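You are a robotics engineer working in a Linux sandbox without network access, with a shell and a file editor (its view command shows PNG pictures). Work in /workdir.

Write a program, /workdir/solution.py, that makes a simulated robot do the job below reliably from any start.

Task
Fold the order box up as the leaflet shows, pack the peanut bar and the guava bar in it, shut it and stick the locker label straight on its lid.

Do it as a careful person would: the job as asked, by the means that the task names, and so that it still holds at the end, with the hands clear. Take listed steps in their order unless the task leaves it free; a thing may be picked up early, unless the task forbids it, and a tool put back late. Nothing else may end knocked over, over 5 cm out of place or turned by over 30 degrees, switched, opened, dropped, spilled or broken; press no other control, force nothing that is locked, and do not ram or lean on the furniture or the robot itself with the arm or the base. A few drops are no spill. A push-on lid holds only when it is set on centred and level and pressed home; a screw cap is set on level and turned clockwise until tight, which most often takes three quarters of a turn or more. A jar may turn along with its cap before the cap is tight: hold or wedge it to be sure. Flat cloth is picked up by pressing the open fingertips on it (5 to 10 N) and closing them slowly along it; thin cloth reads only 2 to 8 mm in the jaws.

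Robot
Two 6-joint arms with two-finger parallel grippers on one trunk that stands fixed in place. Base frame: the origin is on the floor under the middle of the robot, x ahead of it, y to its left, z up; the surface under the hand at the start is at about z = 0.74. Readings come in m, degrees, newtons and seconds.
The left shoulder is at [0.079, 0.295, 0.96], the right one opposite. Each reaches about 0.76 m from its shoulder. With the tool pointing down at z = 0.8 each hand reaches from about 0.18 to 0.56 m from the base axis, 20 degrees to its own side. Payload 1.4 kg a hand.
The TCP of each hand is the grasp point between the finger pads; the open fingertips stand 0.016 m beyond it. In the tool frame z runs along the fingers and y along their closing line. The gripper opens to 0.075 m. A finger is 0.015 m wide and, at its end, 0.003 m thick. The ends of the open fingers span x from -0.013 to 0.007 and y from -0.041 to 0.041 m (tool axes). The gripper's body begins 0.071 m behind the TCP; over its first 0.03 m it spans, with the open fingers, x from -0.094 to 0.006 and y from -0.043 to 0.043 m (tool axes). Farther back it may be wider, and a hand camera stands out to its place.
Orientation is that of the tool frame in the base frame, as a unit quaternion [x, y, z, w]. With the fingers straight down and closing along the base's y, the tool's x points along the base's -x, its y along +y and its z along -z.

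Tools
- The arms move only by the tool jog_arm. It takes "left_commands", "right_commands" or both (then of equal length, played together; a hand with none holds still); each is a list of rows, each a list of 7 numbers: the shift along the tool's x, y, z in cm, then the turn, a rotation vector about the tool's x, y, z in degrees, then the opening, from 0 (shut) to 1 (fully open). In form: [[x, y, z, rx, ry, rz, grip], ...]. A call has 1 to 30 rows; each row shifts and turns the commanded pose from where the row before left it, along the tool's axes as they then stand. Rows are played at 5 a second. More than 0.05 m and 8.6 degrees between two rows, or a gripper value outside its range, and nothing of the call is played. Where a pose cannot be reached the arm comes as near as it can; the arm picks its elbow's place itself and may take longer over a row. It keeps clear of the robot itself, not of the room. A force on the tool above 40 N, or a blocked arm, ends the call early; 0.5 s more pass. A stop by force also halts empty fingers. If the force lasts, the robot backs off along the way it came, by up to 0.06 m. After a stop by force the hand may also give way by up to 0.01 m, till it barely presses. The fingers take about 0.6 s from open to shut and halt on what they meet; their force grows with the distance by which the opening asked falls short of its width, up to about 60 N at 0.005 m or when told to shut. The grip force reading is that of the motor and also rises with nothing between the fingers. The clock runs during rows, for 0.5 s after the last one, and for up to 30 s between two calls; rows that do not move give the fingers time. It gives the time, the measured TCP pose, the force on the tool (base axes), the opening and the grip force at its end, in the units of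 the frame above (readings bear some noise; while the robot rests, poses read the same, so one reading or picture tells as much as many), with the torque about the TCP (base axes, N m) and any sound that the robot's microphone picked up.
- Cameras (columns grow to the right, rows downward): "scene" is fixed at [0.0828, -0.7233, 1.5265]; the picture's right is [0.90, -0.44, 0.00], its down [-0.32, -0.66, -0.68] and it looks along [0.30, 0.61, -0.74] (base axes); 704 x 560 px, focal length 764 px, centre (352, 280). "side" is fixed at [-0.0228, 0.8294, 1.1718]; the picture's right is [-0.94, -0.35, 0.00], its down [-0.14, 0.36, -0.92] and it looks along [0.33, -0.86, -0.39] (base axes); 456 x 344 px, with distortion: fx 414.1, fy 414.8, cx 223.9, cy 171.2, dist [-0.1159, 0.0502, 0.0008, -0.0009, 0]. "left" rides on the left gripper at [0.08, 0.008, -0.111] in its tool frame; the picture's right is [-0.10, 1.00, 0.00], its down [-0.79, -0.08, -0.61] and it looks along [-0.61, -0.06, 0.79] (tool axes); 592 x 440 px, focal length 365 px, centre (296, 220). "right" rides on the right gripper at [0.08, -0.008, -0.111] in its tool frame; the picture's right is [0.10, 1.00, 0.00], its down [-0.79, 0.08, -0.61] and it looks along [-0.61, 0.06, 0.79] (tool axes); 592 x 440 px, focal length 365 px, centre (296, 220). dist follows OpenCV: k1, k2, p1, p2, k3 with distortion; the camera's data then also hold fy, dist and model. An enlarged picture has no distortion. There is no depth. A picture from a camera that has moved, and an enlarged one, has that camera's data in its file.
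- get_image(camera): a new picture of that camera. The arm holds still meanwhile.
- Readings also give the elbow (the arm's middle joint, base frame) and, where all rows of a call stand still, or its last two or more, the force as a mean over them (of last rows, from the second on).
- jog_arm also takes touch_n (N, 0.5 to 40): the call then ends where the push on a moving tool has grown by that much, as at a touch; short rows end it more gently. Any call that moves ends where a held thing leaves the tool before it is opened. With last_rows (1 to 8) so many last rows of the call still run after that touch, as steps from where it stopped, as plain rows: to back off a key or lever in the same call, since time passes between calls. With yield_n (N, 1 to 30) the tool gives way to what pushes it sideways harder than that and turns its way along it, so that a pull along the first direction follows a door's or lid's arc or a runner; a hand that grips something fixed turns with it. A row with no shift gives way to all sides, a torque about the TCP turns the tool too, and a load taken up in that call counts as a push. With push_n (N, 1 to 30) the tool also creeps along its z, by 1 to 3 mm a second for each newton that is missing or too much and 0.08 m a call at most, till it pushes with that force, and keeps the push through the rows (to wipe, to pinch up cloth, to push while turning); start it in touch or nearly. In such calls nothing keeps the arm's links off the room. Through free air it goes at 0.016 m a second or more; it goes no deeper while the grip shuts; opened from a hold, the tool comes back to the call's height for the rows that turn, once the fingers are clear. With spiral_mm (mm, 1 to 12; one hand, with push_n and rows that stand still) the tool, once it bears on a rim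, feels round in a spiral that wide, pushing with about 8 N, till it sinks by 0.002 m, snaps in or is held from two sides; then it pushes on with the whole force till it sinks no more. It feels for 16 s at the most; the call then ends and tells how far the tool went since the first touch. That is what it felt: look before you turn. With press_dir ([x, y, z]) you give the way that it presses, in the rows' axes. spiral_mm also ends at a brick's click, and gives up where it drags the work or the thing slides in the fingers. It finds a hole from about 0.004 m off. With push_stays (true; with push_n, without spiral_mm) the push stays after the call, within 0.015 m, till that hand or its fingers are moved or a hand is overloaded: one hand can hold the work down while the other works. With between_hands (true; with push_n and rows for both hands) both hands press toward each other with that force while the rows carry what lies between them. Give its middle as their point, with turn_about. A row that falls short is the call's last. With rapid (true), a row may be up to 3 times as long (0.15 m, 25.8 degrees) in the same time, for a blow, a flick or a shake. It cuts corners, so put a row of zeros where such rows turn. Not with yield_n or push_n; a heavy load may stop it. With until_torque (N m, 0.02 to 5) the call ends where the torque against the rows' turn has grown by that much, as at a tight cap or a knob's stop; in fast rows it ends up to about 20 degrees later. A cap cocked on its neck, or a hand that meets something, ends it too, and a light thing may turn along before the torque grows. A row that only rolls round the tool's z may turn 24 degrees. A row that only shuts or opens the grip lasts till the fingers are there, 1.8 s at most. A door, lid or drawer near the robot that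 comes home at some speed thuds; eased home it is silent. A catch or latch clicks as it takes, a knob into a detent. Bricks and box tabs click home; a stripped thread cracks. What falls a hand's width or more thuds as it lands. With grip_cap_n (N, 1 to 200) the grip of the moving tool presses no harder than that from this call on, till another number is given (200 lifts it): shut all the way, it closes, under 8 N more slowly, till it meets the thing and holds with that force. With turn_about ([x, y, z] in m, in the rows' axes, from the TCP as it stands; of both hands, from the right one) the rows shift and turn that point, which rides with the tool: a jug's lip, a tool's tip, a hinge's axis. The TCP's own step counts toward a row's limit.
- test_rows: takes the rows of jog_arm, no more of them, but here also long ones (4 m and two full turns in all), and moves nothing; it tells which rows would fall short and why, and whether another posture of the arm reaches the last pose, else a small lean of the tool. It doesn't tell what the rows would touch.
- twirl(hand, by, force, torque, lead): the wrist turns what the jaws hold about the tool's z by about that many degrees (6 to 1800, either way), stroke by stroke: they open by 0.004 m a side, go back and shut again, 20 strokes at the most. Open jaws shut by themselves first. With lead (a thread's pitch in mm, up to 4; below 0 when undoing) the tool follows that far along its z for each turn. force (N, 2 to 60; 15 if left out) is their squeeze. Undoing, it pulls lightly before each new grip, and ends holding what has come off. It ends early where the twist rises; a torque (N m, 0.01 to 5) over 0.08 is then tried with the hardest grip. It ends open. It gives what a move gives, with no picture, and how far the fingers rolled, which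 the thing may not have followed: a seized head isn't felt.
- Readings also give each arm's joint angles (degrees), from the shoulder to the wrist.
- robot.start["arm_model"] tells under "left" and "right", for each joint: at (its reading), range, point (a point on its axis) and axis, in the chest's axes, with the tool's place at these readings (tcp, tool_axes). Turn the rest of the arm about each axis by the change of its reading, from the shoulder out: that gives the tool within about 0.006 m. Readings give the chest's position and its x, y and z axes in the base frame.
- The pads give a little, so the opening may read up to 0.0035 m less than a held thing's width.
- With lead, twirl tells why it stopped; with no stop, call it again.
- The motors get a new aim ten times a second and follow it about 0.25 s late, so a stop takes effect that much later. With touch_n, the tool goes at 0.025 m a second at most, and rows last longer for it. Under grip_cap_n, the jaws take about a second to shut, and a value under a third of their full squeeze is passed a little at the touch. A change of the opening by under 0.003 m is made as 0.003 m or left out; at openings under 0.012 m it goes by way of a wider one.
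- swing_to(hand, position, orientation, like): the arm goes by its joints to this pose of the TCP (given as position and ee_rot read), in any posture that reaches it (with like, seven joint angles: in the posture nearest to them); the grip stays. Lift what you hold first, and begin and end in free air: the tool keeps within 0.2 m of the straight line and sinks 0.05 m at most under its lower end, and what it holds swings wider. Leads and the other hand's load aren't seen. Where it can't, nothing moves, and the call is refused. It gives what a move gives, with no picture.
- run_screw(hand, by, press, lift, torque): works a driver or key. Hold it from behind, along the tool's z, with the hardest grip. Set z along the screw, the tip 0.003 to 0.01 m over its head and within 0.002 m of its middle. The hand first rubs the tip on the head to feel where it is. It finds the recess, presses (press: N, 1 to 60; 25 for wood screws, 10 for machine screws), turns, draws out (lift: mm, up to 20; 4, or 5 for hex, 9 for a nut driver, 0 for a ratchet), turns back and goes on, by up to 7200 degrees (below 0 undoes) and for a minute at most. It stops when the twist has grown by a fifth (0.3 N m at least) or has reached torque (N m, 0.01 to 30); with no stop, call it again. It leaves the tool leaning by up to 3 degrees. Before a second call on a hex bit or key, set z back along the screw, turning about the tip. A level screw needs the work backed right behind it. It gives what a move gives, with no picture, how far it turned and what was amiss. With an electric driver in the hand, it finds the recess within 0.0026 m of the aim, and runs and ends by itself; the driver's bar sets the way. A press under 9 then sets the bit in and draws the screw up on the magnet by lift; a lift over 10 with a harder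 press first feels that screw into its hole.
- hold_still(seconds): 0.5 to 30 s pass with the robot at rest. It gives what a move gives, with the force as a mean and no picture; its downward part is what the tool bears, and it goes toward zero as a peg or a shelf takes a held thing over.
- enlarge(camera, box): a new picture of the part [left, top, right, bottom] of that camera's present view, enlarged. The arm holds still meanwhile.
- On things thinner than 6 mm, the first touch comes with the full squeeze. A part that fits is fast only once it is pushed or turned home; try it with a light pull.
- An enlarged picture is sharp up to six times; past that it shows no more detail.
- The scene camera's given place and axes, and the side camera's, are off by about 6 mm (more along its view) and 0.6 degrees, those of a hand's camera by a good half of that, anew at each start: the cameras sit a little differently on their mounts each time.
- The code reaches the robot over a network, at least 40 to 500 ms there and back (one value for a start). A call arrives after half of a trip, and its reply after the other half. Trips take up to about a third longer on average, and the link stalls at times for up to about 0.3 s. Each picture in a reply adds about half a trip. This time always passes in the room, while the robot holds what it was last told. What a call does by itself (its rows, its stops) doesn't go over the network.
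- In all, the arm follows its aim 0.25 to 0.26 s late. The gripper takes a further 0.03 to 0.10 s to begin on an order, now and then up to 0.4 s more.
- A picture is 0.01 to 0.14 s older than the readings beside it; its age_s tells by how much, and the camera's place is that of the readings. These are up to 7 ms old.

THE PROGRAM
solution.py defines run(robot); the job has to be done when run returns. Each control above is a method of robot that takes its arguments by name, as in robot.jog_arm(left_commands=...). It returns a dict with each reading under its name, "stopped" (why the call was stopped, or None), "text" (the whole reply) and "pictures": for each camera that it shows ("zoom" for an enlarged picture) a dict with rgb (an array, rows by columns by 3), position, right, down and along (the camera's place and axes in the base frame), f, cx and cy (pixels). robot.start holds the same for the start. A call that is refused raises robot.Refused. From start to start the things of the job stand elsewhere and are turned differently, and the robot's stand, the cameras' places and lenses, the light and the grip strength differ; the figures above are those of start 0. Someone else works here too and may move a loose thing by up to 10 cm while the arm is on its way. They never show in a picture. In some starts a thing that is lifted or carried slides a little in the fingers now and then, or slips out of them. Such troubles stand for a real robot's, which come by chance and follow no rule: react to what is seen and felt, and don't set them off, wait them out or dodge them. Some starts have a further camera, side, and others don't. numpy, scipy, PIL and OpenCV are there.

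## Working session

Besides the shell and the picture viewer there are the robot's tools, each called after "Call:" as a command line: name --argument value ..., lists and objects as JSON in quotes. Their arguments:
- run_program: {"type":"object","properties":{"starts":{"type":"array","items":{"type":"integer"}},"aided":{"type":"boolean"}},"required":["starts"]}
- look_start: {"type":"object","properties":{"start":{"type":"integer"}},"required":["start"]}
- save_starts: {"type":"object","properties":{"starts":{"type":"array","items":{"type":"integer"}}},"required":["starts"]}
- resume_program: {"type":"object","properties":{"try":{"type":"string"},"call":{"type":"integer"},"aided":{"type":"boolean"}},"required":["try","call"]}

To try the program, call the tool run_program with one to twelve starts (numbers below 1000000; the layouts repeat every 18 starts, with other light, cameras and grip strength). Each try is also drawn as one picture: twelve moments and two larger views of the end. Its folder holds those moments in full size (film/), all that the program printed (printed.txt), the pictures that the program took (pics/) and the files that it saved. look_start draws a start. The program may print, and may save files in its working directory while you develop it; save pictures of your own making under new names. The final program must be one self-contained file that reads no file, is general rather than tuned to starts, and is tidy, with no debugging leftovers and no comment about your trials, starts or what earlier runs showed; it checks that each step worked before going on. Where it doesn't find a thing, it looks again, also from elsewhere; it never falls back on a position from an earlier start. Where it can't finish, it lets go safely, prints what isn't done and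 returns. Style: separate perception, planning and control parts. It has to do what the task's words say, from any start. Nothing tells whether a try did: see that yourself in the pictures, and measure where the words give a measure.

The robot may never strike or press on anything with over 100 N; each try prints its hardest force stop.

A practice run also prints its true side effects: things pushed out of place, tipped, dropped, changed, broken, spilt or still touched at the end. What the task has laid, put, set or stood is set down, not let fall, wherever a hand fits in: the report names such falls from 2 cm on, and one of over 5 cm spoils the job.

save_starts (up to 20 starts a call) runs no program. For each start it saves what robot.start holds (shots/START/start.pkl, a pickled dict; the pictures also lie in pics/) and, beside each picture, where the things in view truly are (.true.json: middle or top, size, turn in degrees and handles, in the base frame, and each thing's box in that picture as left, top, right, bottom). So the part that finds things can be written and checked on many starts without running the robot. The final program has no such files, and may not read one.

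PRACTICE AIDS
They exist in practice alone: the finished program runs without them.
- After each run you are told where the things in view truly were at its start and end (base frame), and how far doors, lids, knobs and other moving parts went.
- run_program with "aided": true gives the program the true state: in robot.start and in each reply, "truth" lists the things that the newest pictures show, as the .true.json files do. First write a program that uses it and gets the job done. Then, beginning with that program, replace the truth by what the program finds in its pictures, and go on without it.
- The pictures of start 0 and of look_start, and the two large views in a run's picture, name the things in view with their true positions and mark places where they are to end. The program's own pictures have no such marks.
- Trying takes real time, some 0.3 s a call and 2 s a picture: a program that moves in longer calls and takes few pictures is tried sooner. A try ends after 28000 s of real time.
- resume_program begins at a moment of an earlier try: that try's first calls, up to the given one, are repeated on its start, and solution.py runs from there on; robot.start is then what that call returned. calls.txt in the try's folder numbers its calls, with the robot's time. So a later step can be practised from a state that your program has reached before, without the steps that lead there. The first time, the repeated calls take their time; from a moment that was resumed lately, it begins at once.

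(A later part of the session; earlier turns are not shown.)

```bash
cd /workdir && cat src/b_model.py src/c0_world.py src/d_plan.py
```

```text
# ----------------------------------------------------------------------------------------------
# The order box: rigid panels on creases. Its frame lies in the middle of the bottom panel,
# with x toward the lid, y to the left and z up.
# ----------------------------------------------------------------------------------------------

CARD = 0.003  # thickness of the board


class Panel:
    """A panel as it lies in the flat blank. Corners are in mm; a third entry marks that the
    edge from that corner on is a crease and not a cut."""

    def __init__(self, parent, pivot, axis, corners, holes=()):
        self.parent = parent
        self.pivot = np.array([pivot[0], pivot[1], 0.0]) / 1000
        self.axis = np.asarray(axis, float)
        self.outline = np.array([[c[0], c[1], 0.0] for c in corners]) / 1000
        self.holes = [np.array([[c[0], c[1], 0.0] for c in hole]) / 1000 for hole in holes]
        self.edges = np.vstack([self._sample(self.outline, [len(c) == 2 for c in corners], 1.0)]
                               + [self._sample(hole, [True] * len(hole), -1.0) for hole in self.holes])
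        self.outward = np.cross(Z, self.axis)

    @staticmethod
    def _sample(loop, is_cut, outward, spacing=0.004):
        """Rows of a point on the edge, the way out of the panel there, and whether the edge is cut."""
        following, rows = np.roll(loop, -1, axis=0), []
        outward *= np.sign(np.cross(loop, following)[:, 2].sum())
        for a, b, cut in zip(loop, following, is_cut):
            count = int(np.linalg.norm(b - a) / spacing + 0.1)
            rows += [[*(a + (i + 0.5) / count * (b - a)), *(outward * np.cross(unit(b - a), Z)), cut] for i in range(count)]
        return rows


def make_panels():
    c = "crease"
    notch = [(-115.3 + 10.5 * np.sin(a), 10.5 * np.cos(a)) for a in np.linspace(0, np.pi, 7)]
    corner = [(255 + 22 * np.sin(a), 55.7 + 22 * np.cos(a)) for a in np.linspace(0, np.pi / 2, 6)]
    slots = [[(a * 18, b * 84.6), (a * 42, b * 84.6), (a * 42, b * 89), (a * 18, b * 89)]
             for a in (1, -1) for b in (1, -1)]
    panels = {
        "bottom": Panel("table", (56.5, 0), Y,
                        [(56.5, 93.2, c), (-56.5, 93.2, c), (-56.5, -93.2, c), (56.5, -93.2, c)], slots),
        "front": Panel("bottom", (-56.5, 0), Y,
                       [(-56.5, 90, c), (-115.3, 90)] + notch + [(-115.3, -90, c), (-56.5, -90, c)]),
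        "back": Panel("table", (56.5, 0), -Y, [(56.5, 90, c), (114.2, 90, c), (114.2, -90, c), (56.5, -90, c)]),
        "lid": Panel("back", (114.2, 0), -Y, [(114.2, 82, c), (223.6, 82, c), (223.6, -82, c), (114.2, -82, c)]),
        "tuck": Panel("lid", (223.6, 0), -Y,
                      [(223.6, 77.7)] + corner + [(u, -v) for u, v in corner[::-1]] + [(223.6, -77.7, c)]),
    }
    ear = [(113, 90), (111.1, 118.2), (96.9, 143), (64, 143), (59.5, 138.4), (59.5, 90, c)]
    wing = [(218.8, 82), (201.5, 131.5), (164, 131.5), (149, 122.8), (137, 113.8), (126.2, 103), (120, 92.4),
            (118, 82, c)]
    inner = [(54.3, 158.1), (51, 215), (41, 215), (39, 218.3), (21, 218.3), (19, 215)]
    inner += [(-u, v) for u, v in inner[:0:-1]] + [(-54.3, 158.1, c)]
    outer = [(58.3, 93.2), (58.3, 151.3, c), (-58.3, 151.3), (-58.3, 93.2, c)]
    top = [(54.5, 151.3), (54.5, 158.1, c), (-54.5, 158.1), (-54.5, 151.3, c)]
    for side, s in SIGN.items():
        def mirrored(corners, along=1.0):
            return [(along * p[0], s * p[1]) + tuple(p[2:]) for p in corners]
        panels[side + " front ear"] = Panel("front", (0, s * 90), s * X, mirrored(ear, -1.0))
        panels[side + " back ear"] = Panel("back", (0, s * 90), s * X, mirrored(ear))
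        panels[side + " wing"] = Panel("lid", (0, s * 82), s * X, mirrored(wing))
        panels[side + " outer"] = Panel("bottom", (0, s * 93.2), s * X, mirrored(outer))
        panels[side + " top"] = Panel(side + " outer", (0, s * 151.3), s * X, mirrored(top))
        panels[side + " inner"] = Panel(side + " top", (0, s * 158.1), s * X, mirrored(inner))
    return panels


PANELS = make_panels()


def side_panels(side):
    return [side + part for part in (" outer", " top", " inner", " front ear", " back ear")]


def bend_range(name):
    """The least and the greatest angle that a crease takes."""
    return {"bottom": (0, 90), "ear": (-60, 135), "outer": (0, 90.5), "top": (0, 95), "inner": (0, 110), "lid": (-14, 91.5)}.get(
        name.split()[-1], (0, 165))


def panel_frames(angles, box=np.eye(4)):
    """For each panel, the pose that carries its points in the flat blank to where they are.
    The bottom's angle, like the back wall's, is that by which it is tipped up about the crease between them."""
    frames = {}
    for name, panel in PANELS.items():
        frames[name] = frames.get(panel.parent, box) @ turn_about(panel.pivot, panel.axis, angles.get(name, 0.0))
    return frames
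# ----------------------------------------------------------------------------------------------
# The work place
# ----------------------------------------------------------------------------------------------

BARS = ("peanut bar", "guava bar")
BAR = np.array([0.085, 0.052, 0.017])
FEEDER = np.array([0.143, 0.12, 0.075])  # with the label that stands out from it
SHELF_FRONT, SHELF_TOP = 0.15, 0.894  # both arms stand on this shelf


class Failure(Exception):
    """A step that didn't work or can't be made."""


@dataclass
class Block:
    frame: np.ndarray
    half: np.ndarray
    berth: float = 0.025  # the room that an arm should leave to it
    weight: float = 4.0

    def gaps(self, balls):
        local = np.abs(apply(inv(self.frame).astype(np.float32), balls[0])) - np.float32(self.half)
        x, y, z = np.moveaxis(local, -1, 0)
        outside = np.sqrt(np.maximum(x, 0) ** 2 + np.maximum(y, 0) ** 2 + np.maximum(z, 0) ** 2)
        return outside + np.minimum(np.maximum(np.maximum(x, y), z), 0) - balls[1]


class World:
    """What is known of the work place."""

    crease_strength = 0.9  # N m for each metre of crease

    def __init__(self):
        self.box = None
        self.angles = dict.fromkeys(PANELS, 0.0)
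        self.worked = set()  # the creases that have been bent since they were last seen
        self.fast = set()  # and those that can't move any more
        self.bars = {}  # the poses of those that aren't packed
        self.carried = None
        self.label = None  # its pose on the feeder, with x toward the feeder
        self.leaflet = None
        self.table_edge = None

    def blocks(self):
        """The things that stand in an arm's way, apart from the box."""
        blocks = {name: Block(bar, BAR / 2, 0.012, 2.0) for name, bar in self.bars.items() if name != self.carried}
        if self.label is not None:
            blocks["feeder"] = Block(self.label @ pose(p=(0.048, 0, -FEEDER[2] / 2)), FEEDER / 2)
        if self.leaflet is not None:
            blocks["leaflet"] = Block(self.leaflet @ pose(rot(Y, 20)) @ pose(p=(0.05, 0, 0.14)), np.array([0.05, 0.23, 0.15]))
        return blocks

    def frames(self, **moved):
        return panel_frames({**self.angles, **moved}, self.box)

    def corners(self):
        return np.vstack([apply(frame, PANELS[name].outline) for name, frame in self.frames().items()])
# ==============================================================================================
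# PLANNING: the room that arms and things take up, and the choice among ways to make a move
# ==============================================================================================

def chain_of_balls(a, b, count):
    return np.linspace(a, b, count) / 1000


FINGER_BALLS = np.vstack([chain_of_balls((3, 1.5, 12, 3), (0, 3, -10, 6), 3),
                          chain_of_balls((-3, 1.5, 12, 3), (-17, 3, -11, 6), 3),
                          chain_of_balls((-2, 5, -22, 8), (-7, 12, -52, 13), 3),
                          chain_of_balls((-22, 5, -23, 8), (-42, 10, -52, 13), 3),
                          chain_of_balls((-25, 12, -54, 13), (-80, 8, -62, 12), 3)])
HAND_BALLS = np.vstack([chain_of_balls((x, -30, -77, 17), (x, 30, -77, 17), 3) for x in (-80, -44, -9)]
                       + [chain_of_balls((-44, 0, -105, 32), (-44, 0, -180, 32), 4),
                          chain_of_balls((-80, 0, -100, 15), (-80, 0, -100, 15), 1),
                          chain_of_balls((0, 0, -122, 9), (65, 0, -122, 9), 5)])
CAMERA_BALL = np.array([0.088, 0.009, -0.122, 0.019])
LINK_BALLS = {3: np.vstack([chain_of_balls((74, 0, 58, 34), (74, 0, 76, 34), 2),
                            chain_of_balls((7, 0, 0, 50), (52, 0, 70, 32), 3)]),
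              2: chain_of_balls((58, 0, 59, 36), (247, 0, 64, 46), 6),
              1: chain_of_balls((0, 0, 140, 45), (-10, 0, 305, 80), 4)}
FINGERS = 2 * len(FINGER_BALLS)  # the first balls of an arm cover its fingers,
FINGER_ENDS = 12  # and the first of those the fingers' ends
HAND = FINGERS + len(HAND_BALLS) + 1


def arm_balls(chain, q, opening):
    """The middles and radii of balls that cover an arm, for any number of postures."""
    frames = chain.frames(q)
    mirror = np.tile([[1, 1, 1, 1], [1, -1, 1, 1]], (len(FINGER_BALLS), 1))
    hand = np.vstack([np.repeat(FINGER_BALLS, 2, axis=0) * mirror, HAND_BALLS, CAMERA_BALL * [1, SIGN[chain.side], 1, 1]])
    spread = np.zeros((HAND, 3))
    spread[:FINGERS, 1] = mirror[:, 1] / 2
    middles = [apply(frames[-1] @ TIP_TO_TCP, hand[:, :3] + np.asarray(opening)[..., None, None] * spread)]
    middles += [apply(frames[link], balls[:, :3]) for link, balls in LINK_BALLS.items()]
    radii = np.concatenate([hand[:, 3]] + [balls[:, 3] for balls in LINK_BALLS.values()])
    return np.concatenate(middles, axis=-2).astype(np.float32), radii.astype(np.float32)


def ball_gaps(a, b):
    """For each posture in a, the least room between its balls and any of those in b."""
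    here, there = a[0].reshape(-1, 3), b[0].reshape(-1, 3)
    squares = (here ** 2).sum(1)[:, None] + (there ** 2).sum(1) - 2 * here @ there.T
    room = (np.sqrt(np.abs(squares)) - np.resize(b[1], len(there))).min(axis=1)
    return (room.reshape(a[0].shape[:-1]) - a[1]).min(axis=-1)


SHELF = Block(pose(p=(SHELF_FRONT - 0.12, 0.0, SHELF_TOP - 0.1)), np.array([0.12, 0.49, 0.1]), 0.03, 6.0)
SHOULDERS = {side: Block(pose(p=ARM_BASE[side] + [0.01, 0, -0.01]), np.array([0.05, 0.05, 0.06]), 0.03, 6.0)
             for side in SIDES}
ARM_BERTH = 0.035
LEAST_ROOM = 0.008  # nearer to itself than this, the robot cuts a move short


def panel_block(name, frame):
    outline = PANELS[name].outline
    low, high = outline.min(axis=0), outline.max(axis=0)
    if name.endswith("wing"):
        low = low + [0.015, 0, 0]
    weight = {"ear": 0.7, "tuck": 1.0, "wing": 4.0}.get(name.split()[-1], 1.5)
    return Block(frame @ pose(p=(low + high) / 2), (high - low) / 2 + [0, 0, CARD / 2], 0.012, weight)


def crowding(room, berth):
    return np.maximum(0, 1 - room / berth) ** 2


@dataclass
class Step:
    """A waypoint of the fingertips."""
    tip: np.ndarray
    opening: float = 0.0
    push: np.ndarray = field(default_factory=lambda: np.zeros(3))  # the force that they exert there
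    angles: dict = field(default_factory=dict)  # the creases that have moved by then
    pace: float = 0.008  # the way covered in one row
    exact: bool = False  # whether the arm is trimmed onto this step before it goes on
    dwell: float = 0.0  # the seconds for which it then waits, so that a crease sets
    tracked: bool = False  # whether what the load takes from this step is made up in the next
    squeeze: float = 0.0  # if given, the fingers take their opening at rest, and from then on grip no harder than this
    check: bool = False  # whether the move goes on from here only once the outcome has been checked
    box: np.ndarray = None  # where the box is by then, if it is taken along


@dataclass
class Move:
    side: str
    steps: list
    cost: float = 0.0
    note: object = None
    pinches: list = None  # the panels between the fingers of a hand that holds the box


class Planner:
    def __init__(self, world, arms):
        self.world, self.arms = world, arms
        self.random = np.random.default_rng(0)

    def obstacles(self, step):
        world = self.world
        blocks = dict(world.blocks(), shelf=SHELF)
        if world.box is not None:
            frames = panel_frames({**world.angles, **step.angles}, world.box if step.box is None else step.box)
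            blocks.update({name: panel_block(name, frame) for name, frame in frames.items()})
        return blocks

    def gaps(self, balls, step, touched):
        """The room that each posture leaves to each obstacle at a step. Fingers may meet the touched ones,
        and their ends may come close to whatever lies flat."""
        gaps = {"table": (balls[0][..., FINGER_ENDS:, 2] - balls[1][FINGER_ENDS:]).min(axis=-1) - TABLE}
        blocks = {"table": Block(np.eye(4), np.zeros(3), 0.012)}
        for name, block in self.obstacles(step).items():
            flat = block.frame[2, 3] + np.abs(block.frame[2, :3]) @ block.half < TABLE + 0.006
            if not flat:
                blocks[name] = block
                gaps[name] = block.gaps(balls)[..., FINGER_ENDS if touched is None else FINGERS * (name in touched):].min(axis=-1)
        return gaps, blocks

    def as_read(self, side, q, pushes=None):
        """The joint angles that the robot reads in true postures, or that it is asked for to push there."""
        lead = 0.0 if pushes is None else np.einsum("...i,...ij", pushes, AS_BUILT[side].give(q))
        return q - self.arms[side].model.offsets + lead

    def own_room(self, side, q, openings, pushes=None):
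        """The room between each posture and the robot's stand, as the robot itself reckons it."""
        balls = arm_balls(AS_BUILT[side], self.as_read(side, q, pushes), openings)
        return np.minimum(SHELF.gaps(balls).min(axis=-1), SHOULDERS[side].gaps(balls)[..., :HAND].min(axis=-1))

    def costs(self, side, tips, openings, pushes, steps, touched):
        """How cramped each row of tip poses is, apart from the other arm; and its joint angles."""
        chain = self.arms[side].chain
        q = chain.inverse(tips)
        margin = np.minimum(joint_margin(self.as_read(side, q)), joint_margin(self.as_read(side, q, pushes)) + 3).min(axis=1)
        steady = np.nan_to_num(np.abs(np.diff(q, axis=1, prepend=q[:, :1]))).max(axis=(1, 2)) < 120
        able = np.flatnonzero((margin > 0) & steady)
        costs = np.full(len(tips), np.inf)
        if len(able):
            openings = np.broadcast_to(openings, q.shape[:2])[able]
            middles, radii = arm_balls(chain, q[able], openings)
            worst = {}
            for i, step in enumerate(steps):
                gaps, blocks = self.gaps((middles[:, min(i, middles.shape[1] - 1)], radii), step, touched)
                for name, block in blocks.items():
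                    worst[name] = np.maximum(worst.get(name, 0), block.weight * crowding(gaps[name], block.berth))
            own = self.own_room(side, q[able], openings, pushes[able]).min(axis=1)
            total = sum(worst.values()) + 1.5 * crowding(margin[able], 12.0) + 6 * crowding(own, 0.025)
            costs[able] = np.where(own > LEAST_ROOM, total, np.inf)
        return costs, q

    def ranked(self, moves, touched):
        """The moves that can be made, cheapest first, each with its joint angles."""
        found = []
        for side in SIDES:
            own = [move for move in moves if move.side == side]
            if own:
                tips = np.array([[step.tip for step in move.steps] for move in own])
                openings = np.array([[step.opening for step in move.steps] for move in own])
                pushes = np.array([[step.push for step in move.steps] for move in own])
                costs, q = self.costs(side, tips, openings, pushes, own[0].steps, touched)
                found += [(replace(m, cost=m.cost + c), j) for m, c, j in zip(own, costs, q) if np.isfinite(c)]
        if not found:
            raise Failure("no arm reaches there")
        return sorted(found, key=lambda entry: entry[0].cost)

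    def between_arms(self, side, q, openings, other_q, other_openings, pushes=None, other_pushes=None):
        """The cost of each posture of one arm beside all the given postures of the other."""
        other = OTHER[side]
        true = ball_gaps(arm_balls(self.arms[side].chain, q, openings),
                         arm_balls(self.arms[other].chain, other_q, other_openings))
        read = ball_gaps(arm_balls(AS_BUILT[side], self.as_read(side, q), openings),
                         arm_balls(AS_BUILT[other], self.as_read(other, other_q), other_openings))
        if pushes is not None:
            read = np.minimum(read, ball_gaps(arm_balls(AS_BUILT[side], self.as_read(side, q, pushes), openings),
                                              arm_balls(AS_BUILT[other], self.as_read(other, other_q, other_pushes), other_openings)))
        return 6 * crowding(np.minimum(true, read), ARM_BERTH) + 20 * (read < LEAST_ROOM)

    def best(self, moves, touched, limit=np.inf):
        move = self.ranked(moves, touched)[0][0]
        if move.cost > limit:
            raise Failure("there is no room for the hand")
        return move

    def best_beside(self, moves, touched, other):
        """The best move that keeps clear of the other hand's."""
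        other_q = self.arms[other.side].chain.inverse(np.array([step.tip for step in other.steps]))

        def cost(entry):
            openings, other_openings = (np.array([step.opening for step in move.steps]) for move in (entry[0], other))
            return entry[0].cost + self.between_arms(entry[0].side, entry[1], openings, other_q, other_openings).max()

        return min(self.ranked(moves, touched)[:40], key=cost)[0]

    def best_with_hold(self, moves, touched, holds):
        """The best move together with a way for the other hand to hold the box down meanwhile."""
        ranked, best = self.ranked(moves, touched), None
        for side in SIDES:
            own = [entry for entry in ranked if entry[0].side == side][:25]
            options = [hold for hold in holds if hold.side != side]
            if not own or not options or own[0][0].cost > ranked[0][0].cost + 3:
                continue
            states = options[0].steps[-1:] + [step for step in own[0][0].steps if step.angles and step.box is None]
            tips = np.array([hold.steps[-1].tip for hold in options])
            spans = np.array([hold.steps[-1].opening for hold in options])
            pushes = np.array([[hold.steps[-1].push] for hold in options])
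            costs, q = self.costs(OTHER[side], tips[:, None], spans[:, None], pushes, states, options[0].pinches)
            costs += [hold.cost for hold in options]
            fair = np.argsort(costs)[:min(150, np.isfinite(costs).sum())]
            for move, joints in own:
                if not len(fair) or (best and move.cost + costs[fair[0]] >= best[0]):
                    break
                twist = np.max([np.abs(np.cross(s.tip[:3, 3] - tips[fair, :3, 3], s.push)[:, 2]) for s in move.steps], 0)
                total = move.cost + costs[fair] + (twist / (0.35 + 3 * spans[fair])) ** 4 + self.between_arms(
                    OTHER[side], q[fair, 0], spans[fair], joints, np.array([step.opening for step in move.steps]),
                    options[0].steps[-1].push, np.array([step.push for step in move.steps]))
                if best is None or total.min() < best[0]:
                    best = (total.min(), move, options[fair[total.argmin()]])
        if best is None:
            raise Failure("the box can't be held there")
        return replace(best[1], cost=best[0]), best[2]

    def way(self, side, goal, opening, load=None):
        """Tip poses that lead through free air from where the arm is aimed to the goal."""
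        arm, other = self.arms[side], self.arms[OTHER[side]]
        ends = arm.chain.inverse(np.array([arm.aim, goal]))
        if np.isnan(ends).any():
            raise Failure("out of the arm's reach")
        s = np.linspace(0, 1, 25)[:, None]
        bends = np.hstack([6.75 * s * (1 - s) ** 2, 6.75 * s ** 2 * (1 - s)])
        straight = arm.chain.forward(ends[0] + s * (ends[1] - ends[0]))
        length = np.linalg.norm(np.diff(straight[:, :3, 3], axis=0), axis=1).sum()
        best, reach = (np.inf, np.zeros((2, 3)), None), min(0.06, 0.01 + length / 3)
        detours = np.array([[Z * a, Z * b] for a, b in ((0, 0), (1, 1), (2, 0.3), (0.3, 2), (2, 2))]) * reach * 0.6
        for _ in range(5):
            q = arm.chain.inverse(shifted(straight, bends @ detours))
            for detour, path in zip(detours, q):
                cost = 4 * np.linalg.norm(detour, axis=1).sum()
                if cost < best[0] and joint_margin(self.as_read(side, path[2:-2])).min() > -2:
                    cost += self._way_cost(side, path[1:-1], opening, other, load)
                    best = min(best, (cost, detour, path), key=lambda entry: entry[0])
            if best[0] - 4 * np.linalg.norm(best[1], axis=1).sum() < 0.4:
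                break
            detours = best[1] + reach * self.random.normal(size=(14, 2, 3)) * 0.7
        if best[2] is None:
            raise Failure("no free way for the arm")
        return best[2], best[0]

    def _way_cost(self, side, path, opening, other, load):
        chain = self.arms[side].chain
        balls = arm_balls(chain, path, opening)
        if load is not None:
            balls = (np.concatenate([balls[0], apply(chain.forward(path), load[:, :3])], axis=1),
                     np.concatenate([balls[1], load[:, 3]]))
        gaps, blocks = self.gaps(balls, Step(None), ())
        gaps["table"] = balls[0][..., 2].min(axis=-1) - TABLE - 0.012
        costs = sum(2 * block.weight * crowding(gaps[name], block.berth + 0.006) for name, block in blocks.items())
        costs += 10 * crowding(self.own_room(side, path, opening), 0.03)
        return (costs + self.between_arms(side, path, opening, other.true_joints, other.opening)).sum() / 2
```

```bash
cd /workdir && cat src/g0_body.py src/g1_hands.py src/g2_eyes.py
```

```text
# ==============================================================================================
# CONTROL: the soft arms, aimed so that the fingertips go where they should
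# ==============================================================================================

BREAKAWAY = 0.15  # degrees of travel over which a joint's friction turns round


def trailing(side, q, slip):
    """The degrees by which each joint trails its command when it has last moved that way."""
    load = AS_BUILT[side].gravity_torque(q)
    band = [0.43, 0.27, 0.32, 0.85, 0.82, 0.68] + np.abs(load) * [0, 0.14, 0.14, 0.27, 0.49, 0]
    return band * slip + [-0.09, 0.07, -0.28, 0.22, -0.03, -0.01] + load * [0, -0.03, -0.01, -0.09, -0.34, 0]


def read_pose(reply, side):
    """Where the motors say that the fingertips are."""
    return pose(Rotation.from_quat(reply[side + "_ee_rot"]).as_matrix(), reply[side + "_position"]) @ TCP_TO_TIP


class Arm:
    def __init__(self, side, reply):
        self.side, self.built = side, AS_BUILT[side]
        self.model = ArmModel(side, inv(read_pose(reply, side)) @ camera_pose(reply["pictures"][side]))
        self.slip = np.zeros(6)  # the way in which each joint has last moved
        self.read(reply)
        self.aimed_opening = min(self.opening, WIDEST)
        self.restart(read_pose(reply, side))

    def read(self, reply):
        q = joints_from_reading(self.side, reply[self.side + "_joint angles"])
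        J = self.built.jacobian(q, TCP_TO_TIP[2, 3])
        finer = np.array(reply[self.side + "_position"]) - (self.built.forward(q) @ TIP_TO_TCP)[:3, 3]
        self.q = q + np.degrees(J.T @ np.linalg.solve(J @ J.T + 0.002 * np.eye(3), finer))
        self.opening = reply[self.side + "_opening"]

    def restart(self, command):
        self.command, self.slip, self.trim, self.push = command, np.zeros(6), np.zeros(6), np.zeros(3)
        self.aim, self.aimed_q = self.tip, self.q.copy()

    @property
    def chain(self):
        return self.model.chain

    @property
    def true_joints(self):
        return self.q + self.model.error(self.q, self.slip)

    @property
    def tip(self):
        return self.chain.forward(self.true_joints)

    def command_for(self, tip, push):
        """The pose to ask for so that, past friction and give, the tips get there with that force."""
        q = self.chain.inverse(tip)
        if np.isnan(q).any():
            raise Failure("out of the arm's reach")
        q = q - self.model.error(q, np.zeros(6))
        self.slip = np.clip(self.slip + (q - self.aimed_q) / BREAKAWAY, -1, 1)
        self.aim, self.aimed_q, self.push = tip, q, push
        lead = trailing(self.side, q, self.slip) - self.model.play * self.slip + self.trim
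        return self.built.forward(np.clip(q + lead + push @ self.built.give(q), JOINT_LOW - 3, JOINT_HIGH + 3))

    def make_up(self, share, most=4.0):
        """Trims the command by a share of what the joints lack, up to so many newtons' worth."""
        miss = share * (self.aimed_q - self.q - self.model.play * self.slip)
        slip = np.clip(self.slip + miss / BREAKAWAY, -1, 1)
        trim, self.slip = self.trim + miss - (slip - self.slip) * BREAKAWAY, slip
        force = np.linalg.lstsq(self.built.give(self.q).T, trim, rcond=None)[0]
        self.trim = trim / max(1.0, np.linalg.norm(force) / most)

    def exerted(self):
        """The force of the fingertips, judged by how far the joints trail their commands."""
        lag = self.built.inverse(self.command) - self.q - trailing(self.side, self.q, self.slip)
        return np.linalg.lstsq(self.built.give(self.q).T, lag, rcond=None)[0]


class Body:
    """Both arms and the cameras."""

    def __init__(self, robot):
        self.robot = robot
        self.arms = {side: Arm(side, robot.start) for side in SIDES}
        self.heard = ""

    def call(self, name, **arguments):
        reply = getattr(self.robot, name)(**arguments)
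        if "left_position" in reply:
            for arm in self.arms.values():
                arm.read(reply)
            self.heard += reply["text"]
        return reply

    def follow(self, **steps):
        """Leads one hand, or both together, through their steps."""
        now = {side: Step(self.arms[side].aim, self.arms[side].aimed_opening, self.arms[side].push) for side in steps}
        course = []
        for goals in zip(*steps.values()):
            goals = dict(zip(steps, goals))
            count = 1
            for side, goal in goals.items():
                distance, angle = gap(now[side].tip, goal.tip)
                change = np.linalg.norm((goal.push - now[side].push) * [1, 1, 0.25])
                count = max(count, *np.ceil([distance / goal.pace, angle / 7, change / 1.5,
                                             abs(goal.opening - now[side].opening) / 0.025]).astype(int))
            course += [{side: Step(blend(now[side].tip, goal.tip, s), (1 - s) * now[side].opening + s * goal.opening,
                                   (1 - s) * now[side].push + s * goal.push) for side, goal in goals.items()}
                       for s in np.arange(1, count + 1) / count]
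            now = goals
        while course:
            course = course[self._play(course):]

    def _rows(self, goals):
        """The rows that take each hand on to its goal."""
        ends = {side: (self.arms[side].command, self.arms[side].command_for(goal.tip, goal.push))
                for side, goal in goals.items()}
        count = max(int(max(distance / 0.048, angle / 8.3)) + 1 for distance, angle in (gap(*e) for e in ends.values()))
        rows = [{} for _ in range(count)]
        for side, (start, end) in ends.items():
            arm = self.arms[side]
            arm.aimed_opening = float(np.clip(goals[side].opening, 0, WIDEST))
            for i, row in enumerate(rows):
                command = blend(start, end, (i + 1) / count)
                change, arm.command = TCP_TO_TIP @ inv(arm.command) @ command @ TIP_TO_TCP, command
                row[side] = [*(100 * change[:3, 3]).tolist(), *np.degrees(log_rot(change[:3, :3])).tolist(),
                             arm.aimed_opening / WIDEST]
        return rows

    def _play(self, course):
        """Plays as much of the course as one call takes and tells how many of its goals that was."""
        rows, reached = [], []
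        while len(rows) < 26 and len(set(reached)) < len(course):
            more = self._rows(course[len(set(reached))])
            rows, reached = rows + more, reached + [len(set(reached)) + 1] * len(more)
        reply = self.call("jog_arm", **{side + "_commands": [row[side] for row in rows] for side in course[0]})
        if not reply["stopped"] and "out of reach" not in reply["text"]:
            return reached[-1]
        for side in course[0]:
            self._regain(side, reply)
        parted = re.search(r"row (\d+).*left the tool", reply["stopped"] or "")
        if not parted:
            raise Failure("a move ended early: %s" % (reply["stopped"] or "out of reach"))
        return reached[min(int(parted[1]), len(rows)) - 1]

    def _regain(self, side, reply):
        """After a move that was cut short, makes the commanded pose known again."""
        arm, here = self.arms[side], read_pose(reply, side)
        try:
            self.call("swing_to", hand=side, position=(here @ TIP_TO_TCP)[:3, 3].tolist(), like=joints_to_reading(side, arm.q),
                      orientation=Rotation.from_matrix(here[:3, :3]).as_quat().tolist())
        except self.robot.Refused:
            pass
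        arm.restart(here)

    def squeeze(self, side, force=200.0, opening=0.0, rows=4):
        """Shuts the fingers to this opening, with no more than this force from now on."""
        self.arms[side].aimed_opening = opening
        self.call("jog_arm", grip_cap_n=force, **{side + "_commands": [[0.0] * 6 + [opening / WIDEST]] * rows})

    def settle(self, side, tolerance=0.002, tries=2):
        """In free air, trims the command until the tips are at their aim."""
        arm = self.arms[side]
        for _ in range(tries):
            if np.linalg.norm((arm.tip - arm.aim)[:3, 3] * [1, 1, 0.4]) < tolerance:
                break
            arm.make_up(0.6)
            self.follow(**{side: [Step(arm.aim, arm.aimed_opening)] * 2})
        arm.trim = np.zeros(6)
MIDDLE = np.array([0.38, 0.04, TABLE])  # of the work place


def lookout(side, bearing, distance=0.28):
    """A tip pose beside the work place from which the hand's camera looks over it."""
    way = np.array([cos(bearing), SIGN[side] * sin(bearing), 0.0])
    return pose(hand(SIGN[side] * bearing + 180, 30 * way), MIDDLE + distance * way + 0.19 * Z)


def sections(move):
    """The steps of a move, parted after each one at which the outcome is checked."""
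    ends = [0] + [i + 1 for i, step in enumerate(move.steps[:-1]) if step.check] + [None]
    return [move.steps[a:b] for a, b in zip(ends, ends[1:])]


def moved(steps, by):
    return [replace(step, tip=by @ step.tip, push=by[:3, :3] @ step.push) for step in steps]


class Hands:
    """Planned moves of the two hands."""

    def __init__(self, body, world):
        self.body, self.world, self.arms = body, world, body.arms
        self.planner = Planner(world, body.arms)
        self.holding = None
        self.rests = {side: self._choose_rest(side) for side in SIDES}

    def _choose_rest(self, side):
        """The lookout at which the arm hides the least from the scene camera."""
        eye, chain, moves = self.body.robot.start["pictures"]["scene"]["position"], self.arms[side].chain, []
        spots = MIDDLE + np.array(list(product((-0.07, 0.07), (-0.15, 0, 0.15), (0, 0.12))))
        sight = spots[:, None] + unit(eye - spots)[:, None] * np.arange(0, 0.8, 0.02)[:, None]
        for bearing, distance in product(range(70, 125, 10), (0.28, 0.34)):
            tip = lookout(side, bearing, distance)
            room = ball_gaps((sight, 0.0), arm_balls(chain, np.nan_to_num(chain.inverse(tip)), WIDEST))
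            moves.append(Move(side, [Step(tip, WIDEST)], 5 * np.mean(room < 0) + ((bearing - 95) / 50) ** 2 + distance))
        return self.planner.best(moves, ()).steps[0].tip

    def travel(self, side, goal, opening=None, load=None):
        arm = self.arms[side]
        opening = arm.aimed_opening if opening is None else opening
        joints, _ = self.planner.way(side, goal, max(opening, arm.opening), load)
        tips = arm.chain.forward(joints)
        progress = np.r_[0, np.cumsum([max(d / 0.03, a / 6.5) for d, a in map(gap, tips[:-1], tips[1:])])]
        count = int(progress[-1]) + 2
        marks = np.r_[np.arange(1, count - 1), count - 1.3, count - 1] / (count - 1) * progress[-1]
        joints = np.array([np.interp(marks, progress, column) for column in joints.T]).T
        openings = np.interp(marks, [0, progress[-1] * 0.8 + 1e-9], [arm.aimed_opening, opening])
        arm.trim = np.zeros(6)
        self.body.follow(**{side: [Step(tip, o, pace=0.04) for tip, o in zip(arm.chain.forward(joints), openings)]})

    def is_parked(self, side):
        return gap(self.arms[side].aim, self.rests[side])[0] < 0.01

    def park(self, *sides):
        for side in sides:
            if not self.is_parked(side):
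                self.travel(side, self.rests[side], WIDEST)

    def approach(self, move):
        """Brings a hand to the start of its move; the other one is parked unless it holds the box."""
        if not self.holding:
            self.park(OTHER[move.side])
        self.travel(move.side, move.steps[0].tip, move.steps[0].opening)

    def with_present(self, holds):
        """The holds, and the one that is already taken if it is like one of them."""
        is_alike = self.holding and any((hold.side, hold.note) == (self.holding.side, self.holding.note) for hold in holds)
        return holds + [replace(self.holding, cost=-0.3)] if is_alike else holds

    def has_hold(self, hold):
        return bool(self.holding and hold) and self.holding.side == hold.side and self.holding.steps is hold.steps

    def take_hold(self, hold):
        self.lead(hold.side, hold.steps)
        self.holding = hold

    def let_go(self):
        if self.holding:
            (first, *_, last), side, self.holding = self.holding.steps, self.holding.side, None
            opening = [Step(last.tip, first.opening, squeeze=FULL_GRIP)] * (first.opening != last.opening)
            self.lead(side, [Step(last.tip, last.opening), *opening, first])

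    def withdraw(self, side):
        """Takes a hand off whatever it bears on or pinches."""
        arm = self.arms[side]
        if self.holding and self.holding.side == side:
            self.let_go()
        elif not self.is_parked(side):
            tip, opening = arm.tip, min(arm.opening + 0.015, WIDEST)
            steps = [Step(tip, arm.aimed_opening), Step(tip, opening, squeeze=FULL_GRIP)]
            moves = [Move(side, steps + [Step(shifted(drawn_back(tip, s * back), s * up * Z), opening) for s in (0.5, 1.0)], -back)
                     for back, up in ((0.06, 0.0), (0.05, 0.02), (0.025, 0.04), (0.0, 0.05), (0.02, 0.0), (0.0, 0.02))]
            self.lead(side, self.planner.best(moves, None).steps)

    def lead(self, side, steps):
        arm, stretch = self.arms[side], []
        for step, following in zip(steps, steps[1:] + [None]):
            self.world.angles.update(step.angles)
            self.world.worked.update(step.angles)
            if step.box is not None:
                self.world.box = step.box
            if step.squeeze:
                self.body.squeeze(side, step.squeeze, step.opening)
                continue
            stretch.append(step)
            if step.exact or step.dwell or step.tracked or not following or following.squeeze:
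                arm.trim = arm.trim * stretch[0].tracked
                for part in [stretch] + [[step, step]] * bool(step.tracked and step.dwell):
                    self.body.follow(**{side: part}, **self._bracing(side, part))
                    if step.tracked:
                        arm.make_up(0.7)
                stretch = []
            if step.exact:
                self.body.settle(side)
            if step.dwell:
                self.body.call("hold_still", seconds=step.dwell)

    def _bracing(self, side, steps):
        """Steps for the holding hand, which takes up a part of the other's sideways push."""
        if not self.holding or self.holding.side == side:
            return {}
        held = self.holding.steps[-1]
        pushes = [step.push * [0.5, 0.5, 0] for step in steps]
        return {OTHER[side]: [replace(held, push=held.push - p / max(1, np.linalg.norm(p) / 6)) for p in pushes]}
def around(points, margin):
    return (np.reshape(points, (-1, 1, 3)) + margin * np.vstack([np.eye(3), -np.eye(3)])).reshape(-1, 3)


# Heading, lean and height of the left hand in the shots from which its arm is measured
SHOTS = [(-20, (10, 5), 0.17), (-90, (0, 0), 0.08), (-90, (-20, 25), 0.04), (-50, (20, 0), 0.03), (0, (-25, 0), 0.05),
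         (10, (0, 35), 0.04), (60, (15, 20), 0.08), (80, (-10, 10), 0.03)]
SEARCHED = [np.array([x, y, TABLE]) for y in (0.35, 0.52, 0.1, -0.15, -0.35) for x in (0.35, 0.52)]


class Eyes:
    """Takes pictures and keeps what is known of the work place up to date."""

    def __init__(self, hands):
        self.hands, self.body, self.world = hands, hands.body, hands.world
        self.first = self.body.robot.start["pictures"]
        self.fixed = {camera: np.eye(4) for camera in ("scene", "side") if camera in self.first}  # how each is misplaced
        self.white = {}

    def place(self, camera):
        if camera in SIDES:
            return self.body.arms[camera].tip @ self.body.arms[camera].model.mount
        return self.fixed[camera] @ camera_pose(self.first[camera])

    def view(self, camera, points=None):
        """A new view, enlarged to what it shows of these points."""
        first, size = self.first[camera], np.array(self.first[camera]["rgb"].shape[1::-1])
        low, high = 0 * size, size
        if points is not None:
            seen = apply(inv(self.place(camera)), points)
            pixels = np.clip([first["cx"], first["cy"]] + first["f"] * seen[:, :2] / np.maximum(seen[:, 2:], 0.001), 0, size)
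            if np.ptp(pixels, axis=0).min() > 15:
                low, high = pixels.min(axis=0), pixels.max(axis=0)
        picture = self.body.call("enlarge", camera=camera, box=[int(a) for a in (*low, *high)])["pictures"]["zoom"]
        if camera not in self.white:
            self.white[camera] = table_colour(picture)
        robot = np.vstack([np.column_stack(arm_balls(arm.chain, arm.true_joints, arm.opening)) for arm in self.body.arms.values()])
        return View(picture, self.place(camera), self.white[camera], (1.2, 0.4) if camera in SIDES else (0.2, 0.02), robot)

    def find_blank(self):
        """Finds the flat blank, and from it how the fixed cameras sit."""
        world = self.world
        for cameras in (["scene"], list(self.first)):
            views = [self.view(camera, around(WORK_AREA, 0.15)) for camera in cameras]
            fit = Fit(views[:1], search_box(views, world.angles, np.arange(-180, 180, 6)), world.angles)
            count, share = fit.refine((25, 16, 12, 8, 5, 3), 30, {}).support()
            if count > 80 and share > 0.45:
                break
        else:
            raise Failure("the flat box isn't seen")
        world.box = fit.box
        for camera in list(self.fixed):
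            fit = self._shot(self.view(camera, around(world.corners(), 0.03)), (7, 0.7))
            if fit:
                self.fixed[camera] = fit.views[0].place @ inv(camera_pose(self.first[camera]))
            elif camera != "scene":
                del self.fixed[camera]

    def _shot(self, view, doubt):
        """The fit of a camera's place to the flat blank; None if too little of that is seen."""
        view.doubt = doubt
        aligned = copy(view)
        aligned.place = align_to_blank(view, self.world.box)
        fits = [Fit([start], self.world.box, self.world.angles).refine((30, 22, 16, 11, 7, 5, 3, 2, 1.5, 1.5), 0.001, {})
                for start in (view, aligned)]
        fit = max(fits, key=lambda fit: np.prod(fit.support()))
        count, share = fit.support()
        return fit if count > 45 and share > 0.6 else None

    def measure_arms(self):
        """Learns the arms' errors from shots of the flat blank that each hand takes."""
        hands, world, shots = self.hands, self.world, {}
        for side in SIDES * 3:
            if side not in shots:
                taken = [shot for way in SHOTS for shot in self._take_shot(side, *way)]
                hands.park(side)
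                if self.look(list(self.fixed)) < 0.0015 and len(taken) >= 5:
                    shots[side] = taken
        if len(shots) < 2:
            raise Failure("the hands' cameras don't show the flat box")
        shift, self.misfit = calibrate({side: arm.model for side, arm in hands.arms.items()}, shots, world.box)
        self.fixed = {camera: shift @ misplacement for camera, misplacement in self.fixed.items()}
        world.box = shift @ world.box
        for arm in hands.arms.values():
            arm.aim, arm.aimed_q = arm.tip, arm.q.copy()
        hands.park(*SIDES)

    def _take_shot(self, side, heading, lean, height):
        arm, mirror, moves = self.body.arms[side], SIGN[side], []
        for ahead, aside, less in product((-0.05, -0.02, 0.01, 0.04), (0.0, 0.04, 0.08, 0.12), (0, 10, 25)):
            R = hand(mirror * (heading - less * np.sign(heading)), (lean[0], mirror * lean[1]))
            tip = pose(R, (self.world.box @ BLANK_MIDDLE)[:3, 3] + [ahead, mirror * aside, height])
            moves.append(Move(side, [Step(tip, WIDEST)], 3 * ahead - 5 * aside + less / 30))
        try:
            self.hands.travel(side, self.hands.planner.best(moves, ()).steps[0].tip, WIDEST)
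        except Failure:
            return []
        fit = self._shot(self.view(side), (12, 4))
        return [(arm.q.copy(), arm.slip.copy(), fit)] if fit else []

    def survey(self):
        """Finds all that lies and stands round the box."""
        world = self.world
        views = [self.view(camera) for camera in ("scene", *SIDES)]
        world.table_edge = max(find_table_edge(view) for view in views)
        feet = (find_leaflet(view) for view in in_turn(views, map(self.view, self._from_above(list(SEARCHED)))))
        world.leaflet = next((foot for foot in feet if foot is not None), None)
        world.label = self.locate("label", world.label)
        for name in BARS:
            world.bars[name] = self.locate(name, world.bars.get(name))
        self.hands.park(*SIDES)

    def _from_above(self, places):
        """Takes a hand to look down on each place of a list, which may grow meanwhile, and names its camera."""
        for _ in range(14):
            if places:
                place, ways = places.pop(0), product(SIDES, range(-90, 91, 30), leans(0, 20, 35, 50))
                moves = [Move(side, [Step(pose(hand(heading, lean), place) @ pose(p=(0.03, 0, -0.19)), WIDEST)],
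                              np.hypot(*lean) / 40 + self.hands.planner.random.random() / 2) for side, heading, lean in ways]
                try:
                    move = self.hands.planner.best(moves, (), limit=3.0)
                    self.hands.approach(move)
                except Failure:
                    continue
                yield move.side

    def spot(self, camera, name, near=None, height=None, glimpses=None):
        """The pose of a bar or the label as one camera shows it, or None. Where only a part of it shows, that is a glimpse."""
        height = height or LOOKS[name][2]
        found = None if near is None else fit_thing(self.view(camera, around(near[:3, 3], 0.08)), name, height)
        if found is None:
            for place, _ in patches(self.view(camera), name, height)[:1]:
                found = fit_thing(self.view(camera, around(place[:3, 3], 0.09)), name, height)
                if glimpses is not None:
                    glimpses.insert(0, place[:3, 3])
        if name in BARS and near is not None and found is not None and found[:3, 0] @ near[:3, 0] < 0:
            found = slid(found, (0, 0, 180))
        return found

    def locate(self, name, near=None, first=()):
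        places = ([] if near is None else [near[:3, 3]]) + SEARCHED[::-1 if name == "label" else 1]
        for camera in in_turn(first, self.fixed, self._from_above(places)):
            found = self.spot(camera, name, near, glimpses=places)
            if found is not None:
                return found
        raise Failure("the %s isn't seen" % name)

    def is_in_box(self, name):
        middle = self.world.box[:3, 3]
        for camera in in_turn(SIDES, self.fixed, self._from_above([middle])):
            for place, _ in patches(self.view(camera, around(middle, 0.12)), name, TABLE + CARD + BAR[2])[:1]:
                if (np.abs((inv(self.world.box) @ place)[:2, 3]) < (0.05, 0.078)).all():
                    return True
        return False

    def look(self, cameras=None, reach=8):
        """Measures the box and its creases, and tells how far it has moved."""
        world = self.world
        cameras, doubtful = cameras or [*self.fixed, *SIDES], [name for name in NAMES if name in world.worked - world.fast]
        fit = fit_box([self.view(camera, around(world.corners(), 0.04)) for camera in cameras], world.box, world.angles, doubtful, world.fast, reach)
        if fit.support()[1] < 0.55:
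            views = [self.view(camera, around(world.corners(), 0.12)) for camera in cameras]
            box = search_box(views, world.angles, yaw_of(world.box) + np.arange(-42, 43, 6))
            other = fit_box(views, box, world.angles, doubtful, world.fast, 20)
            fit = other if other.support()[1] > fit.support()[1] + 0.05 else fit
            if fit.support()[1] < 0.3:
                raise Failure("the box isn't seen")
        distance = apart(fit.box, world.box)
        world.box, world.angles, world.worked = fit.box, fit.angles, set()
        return distance
```

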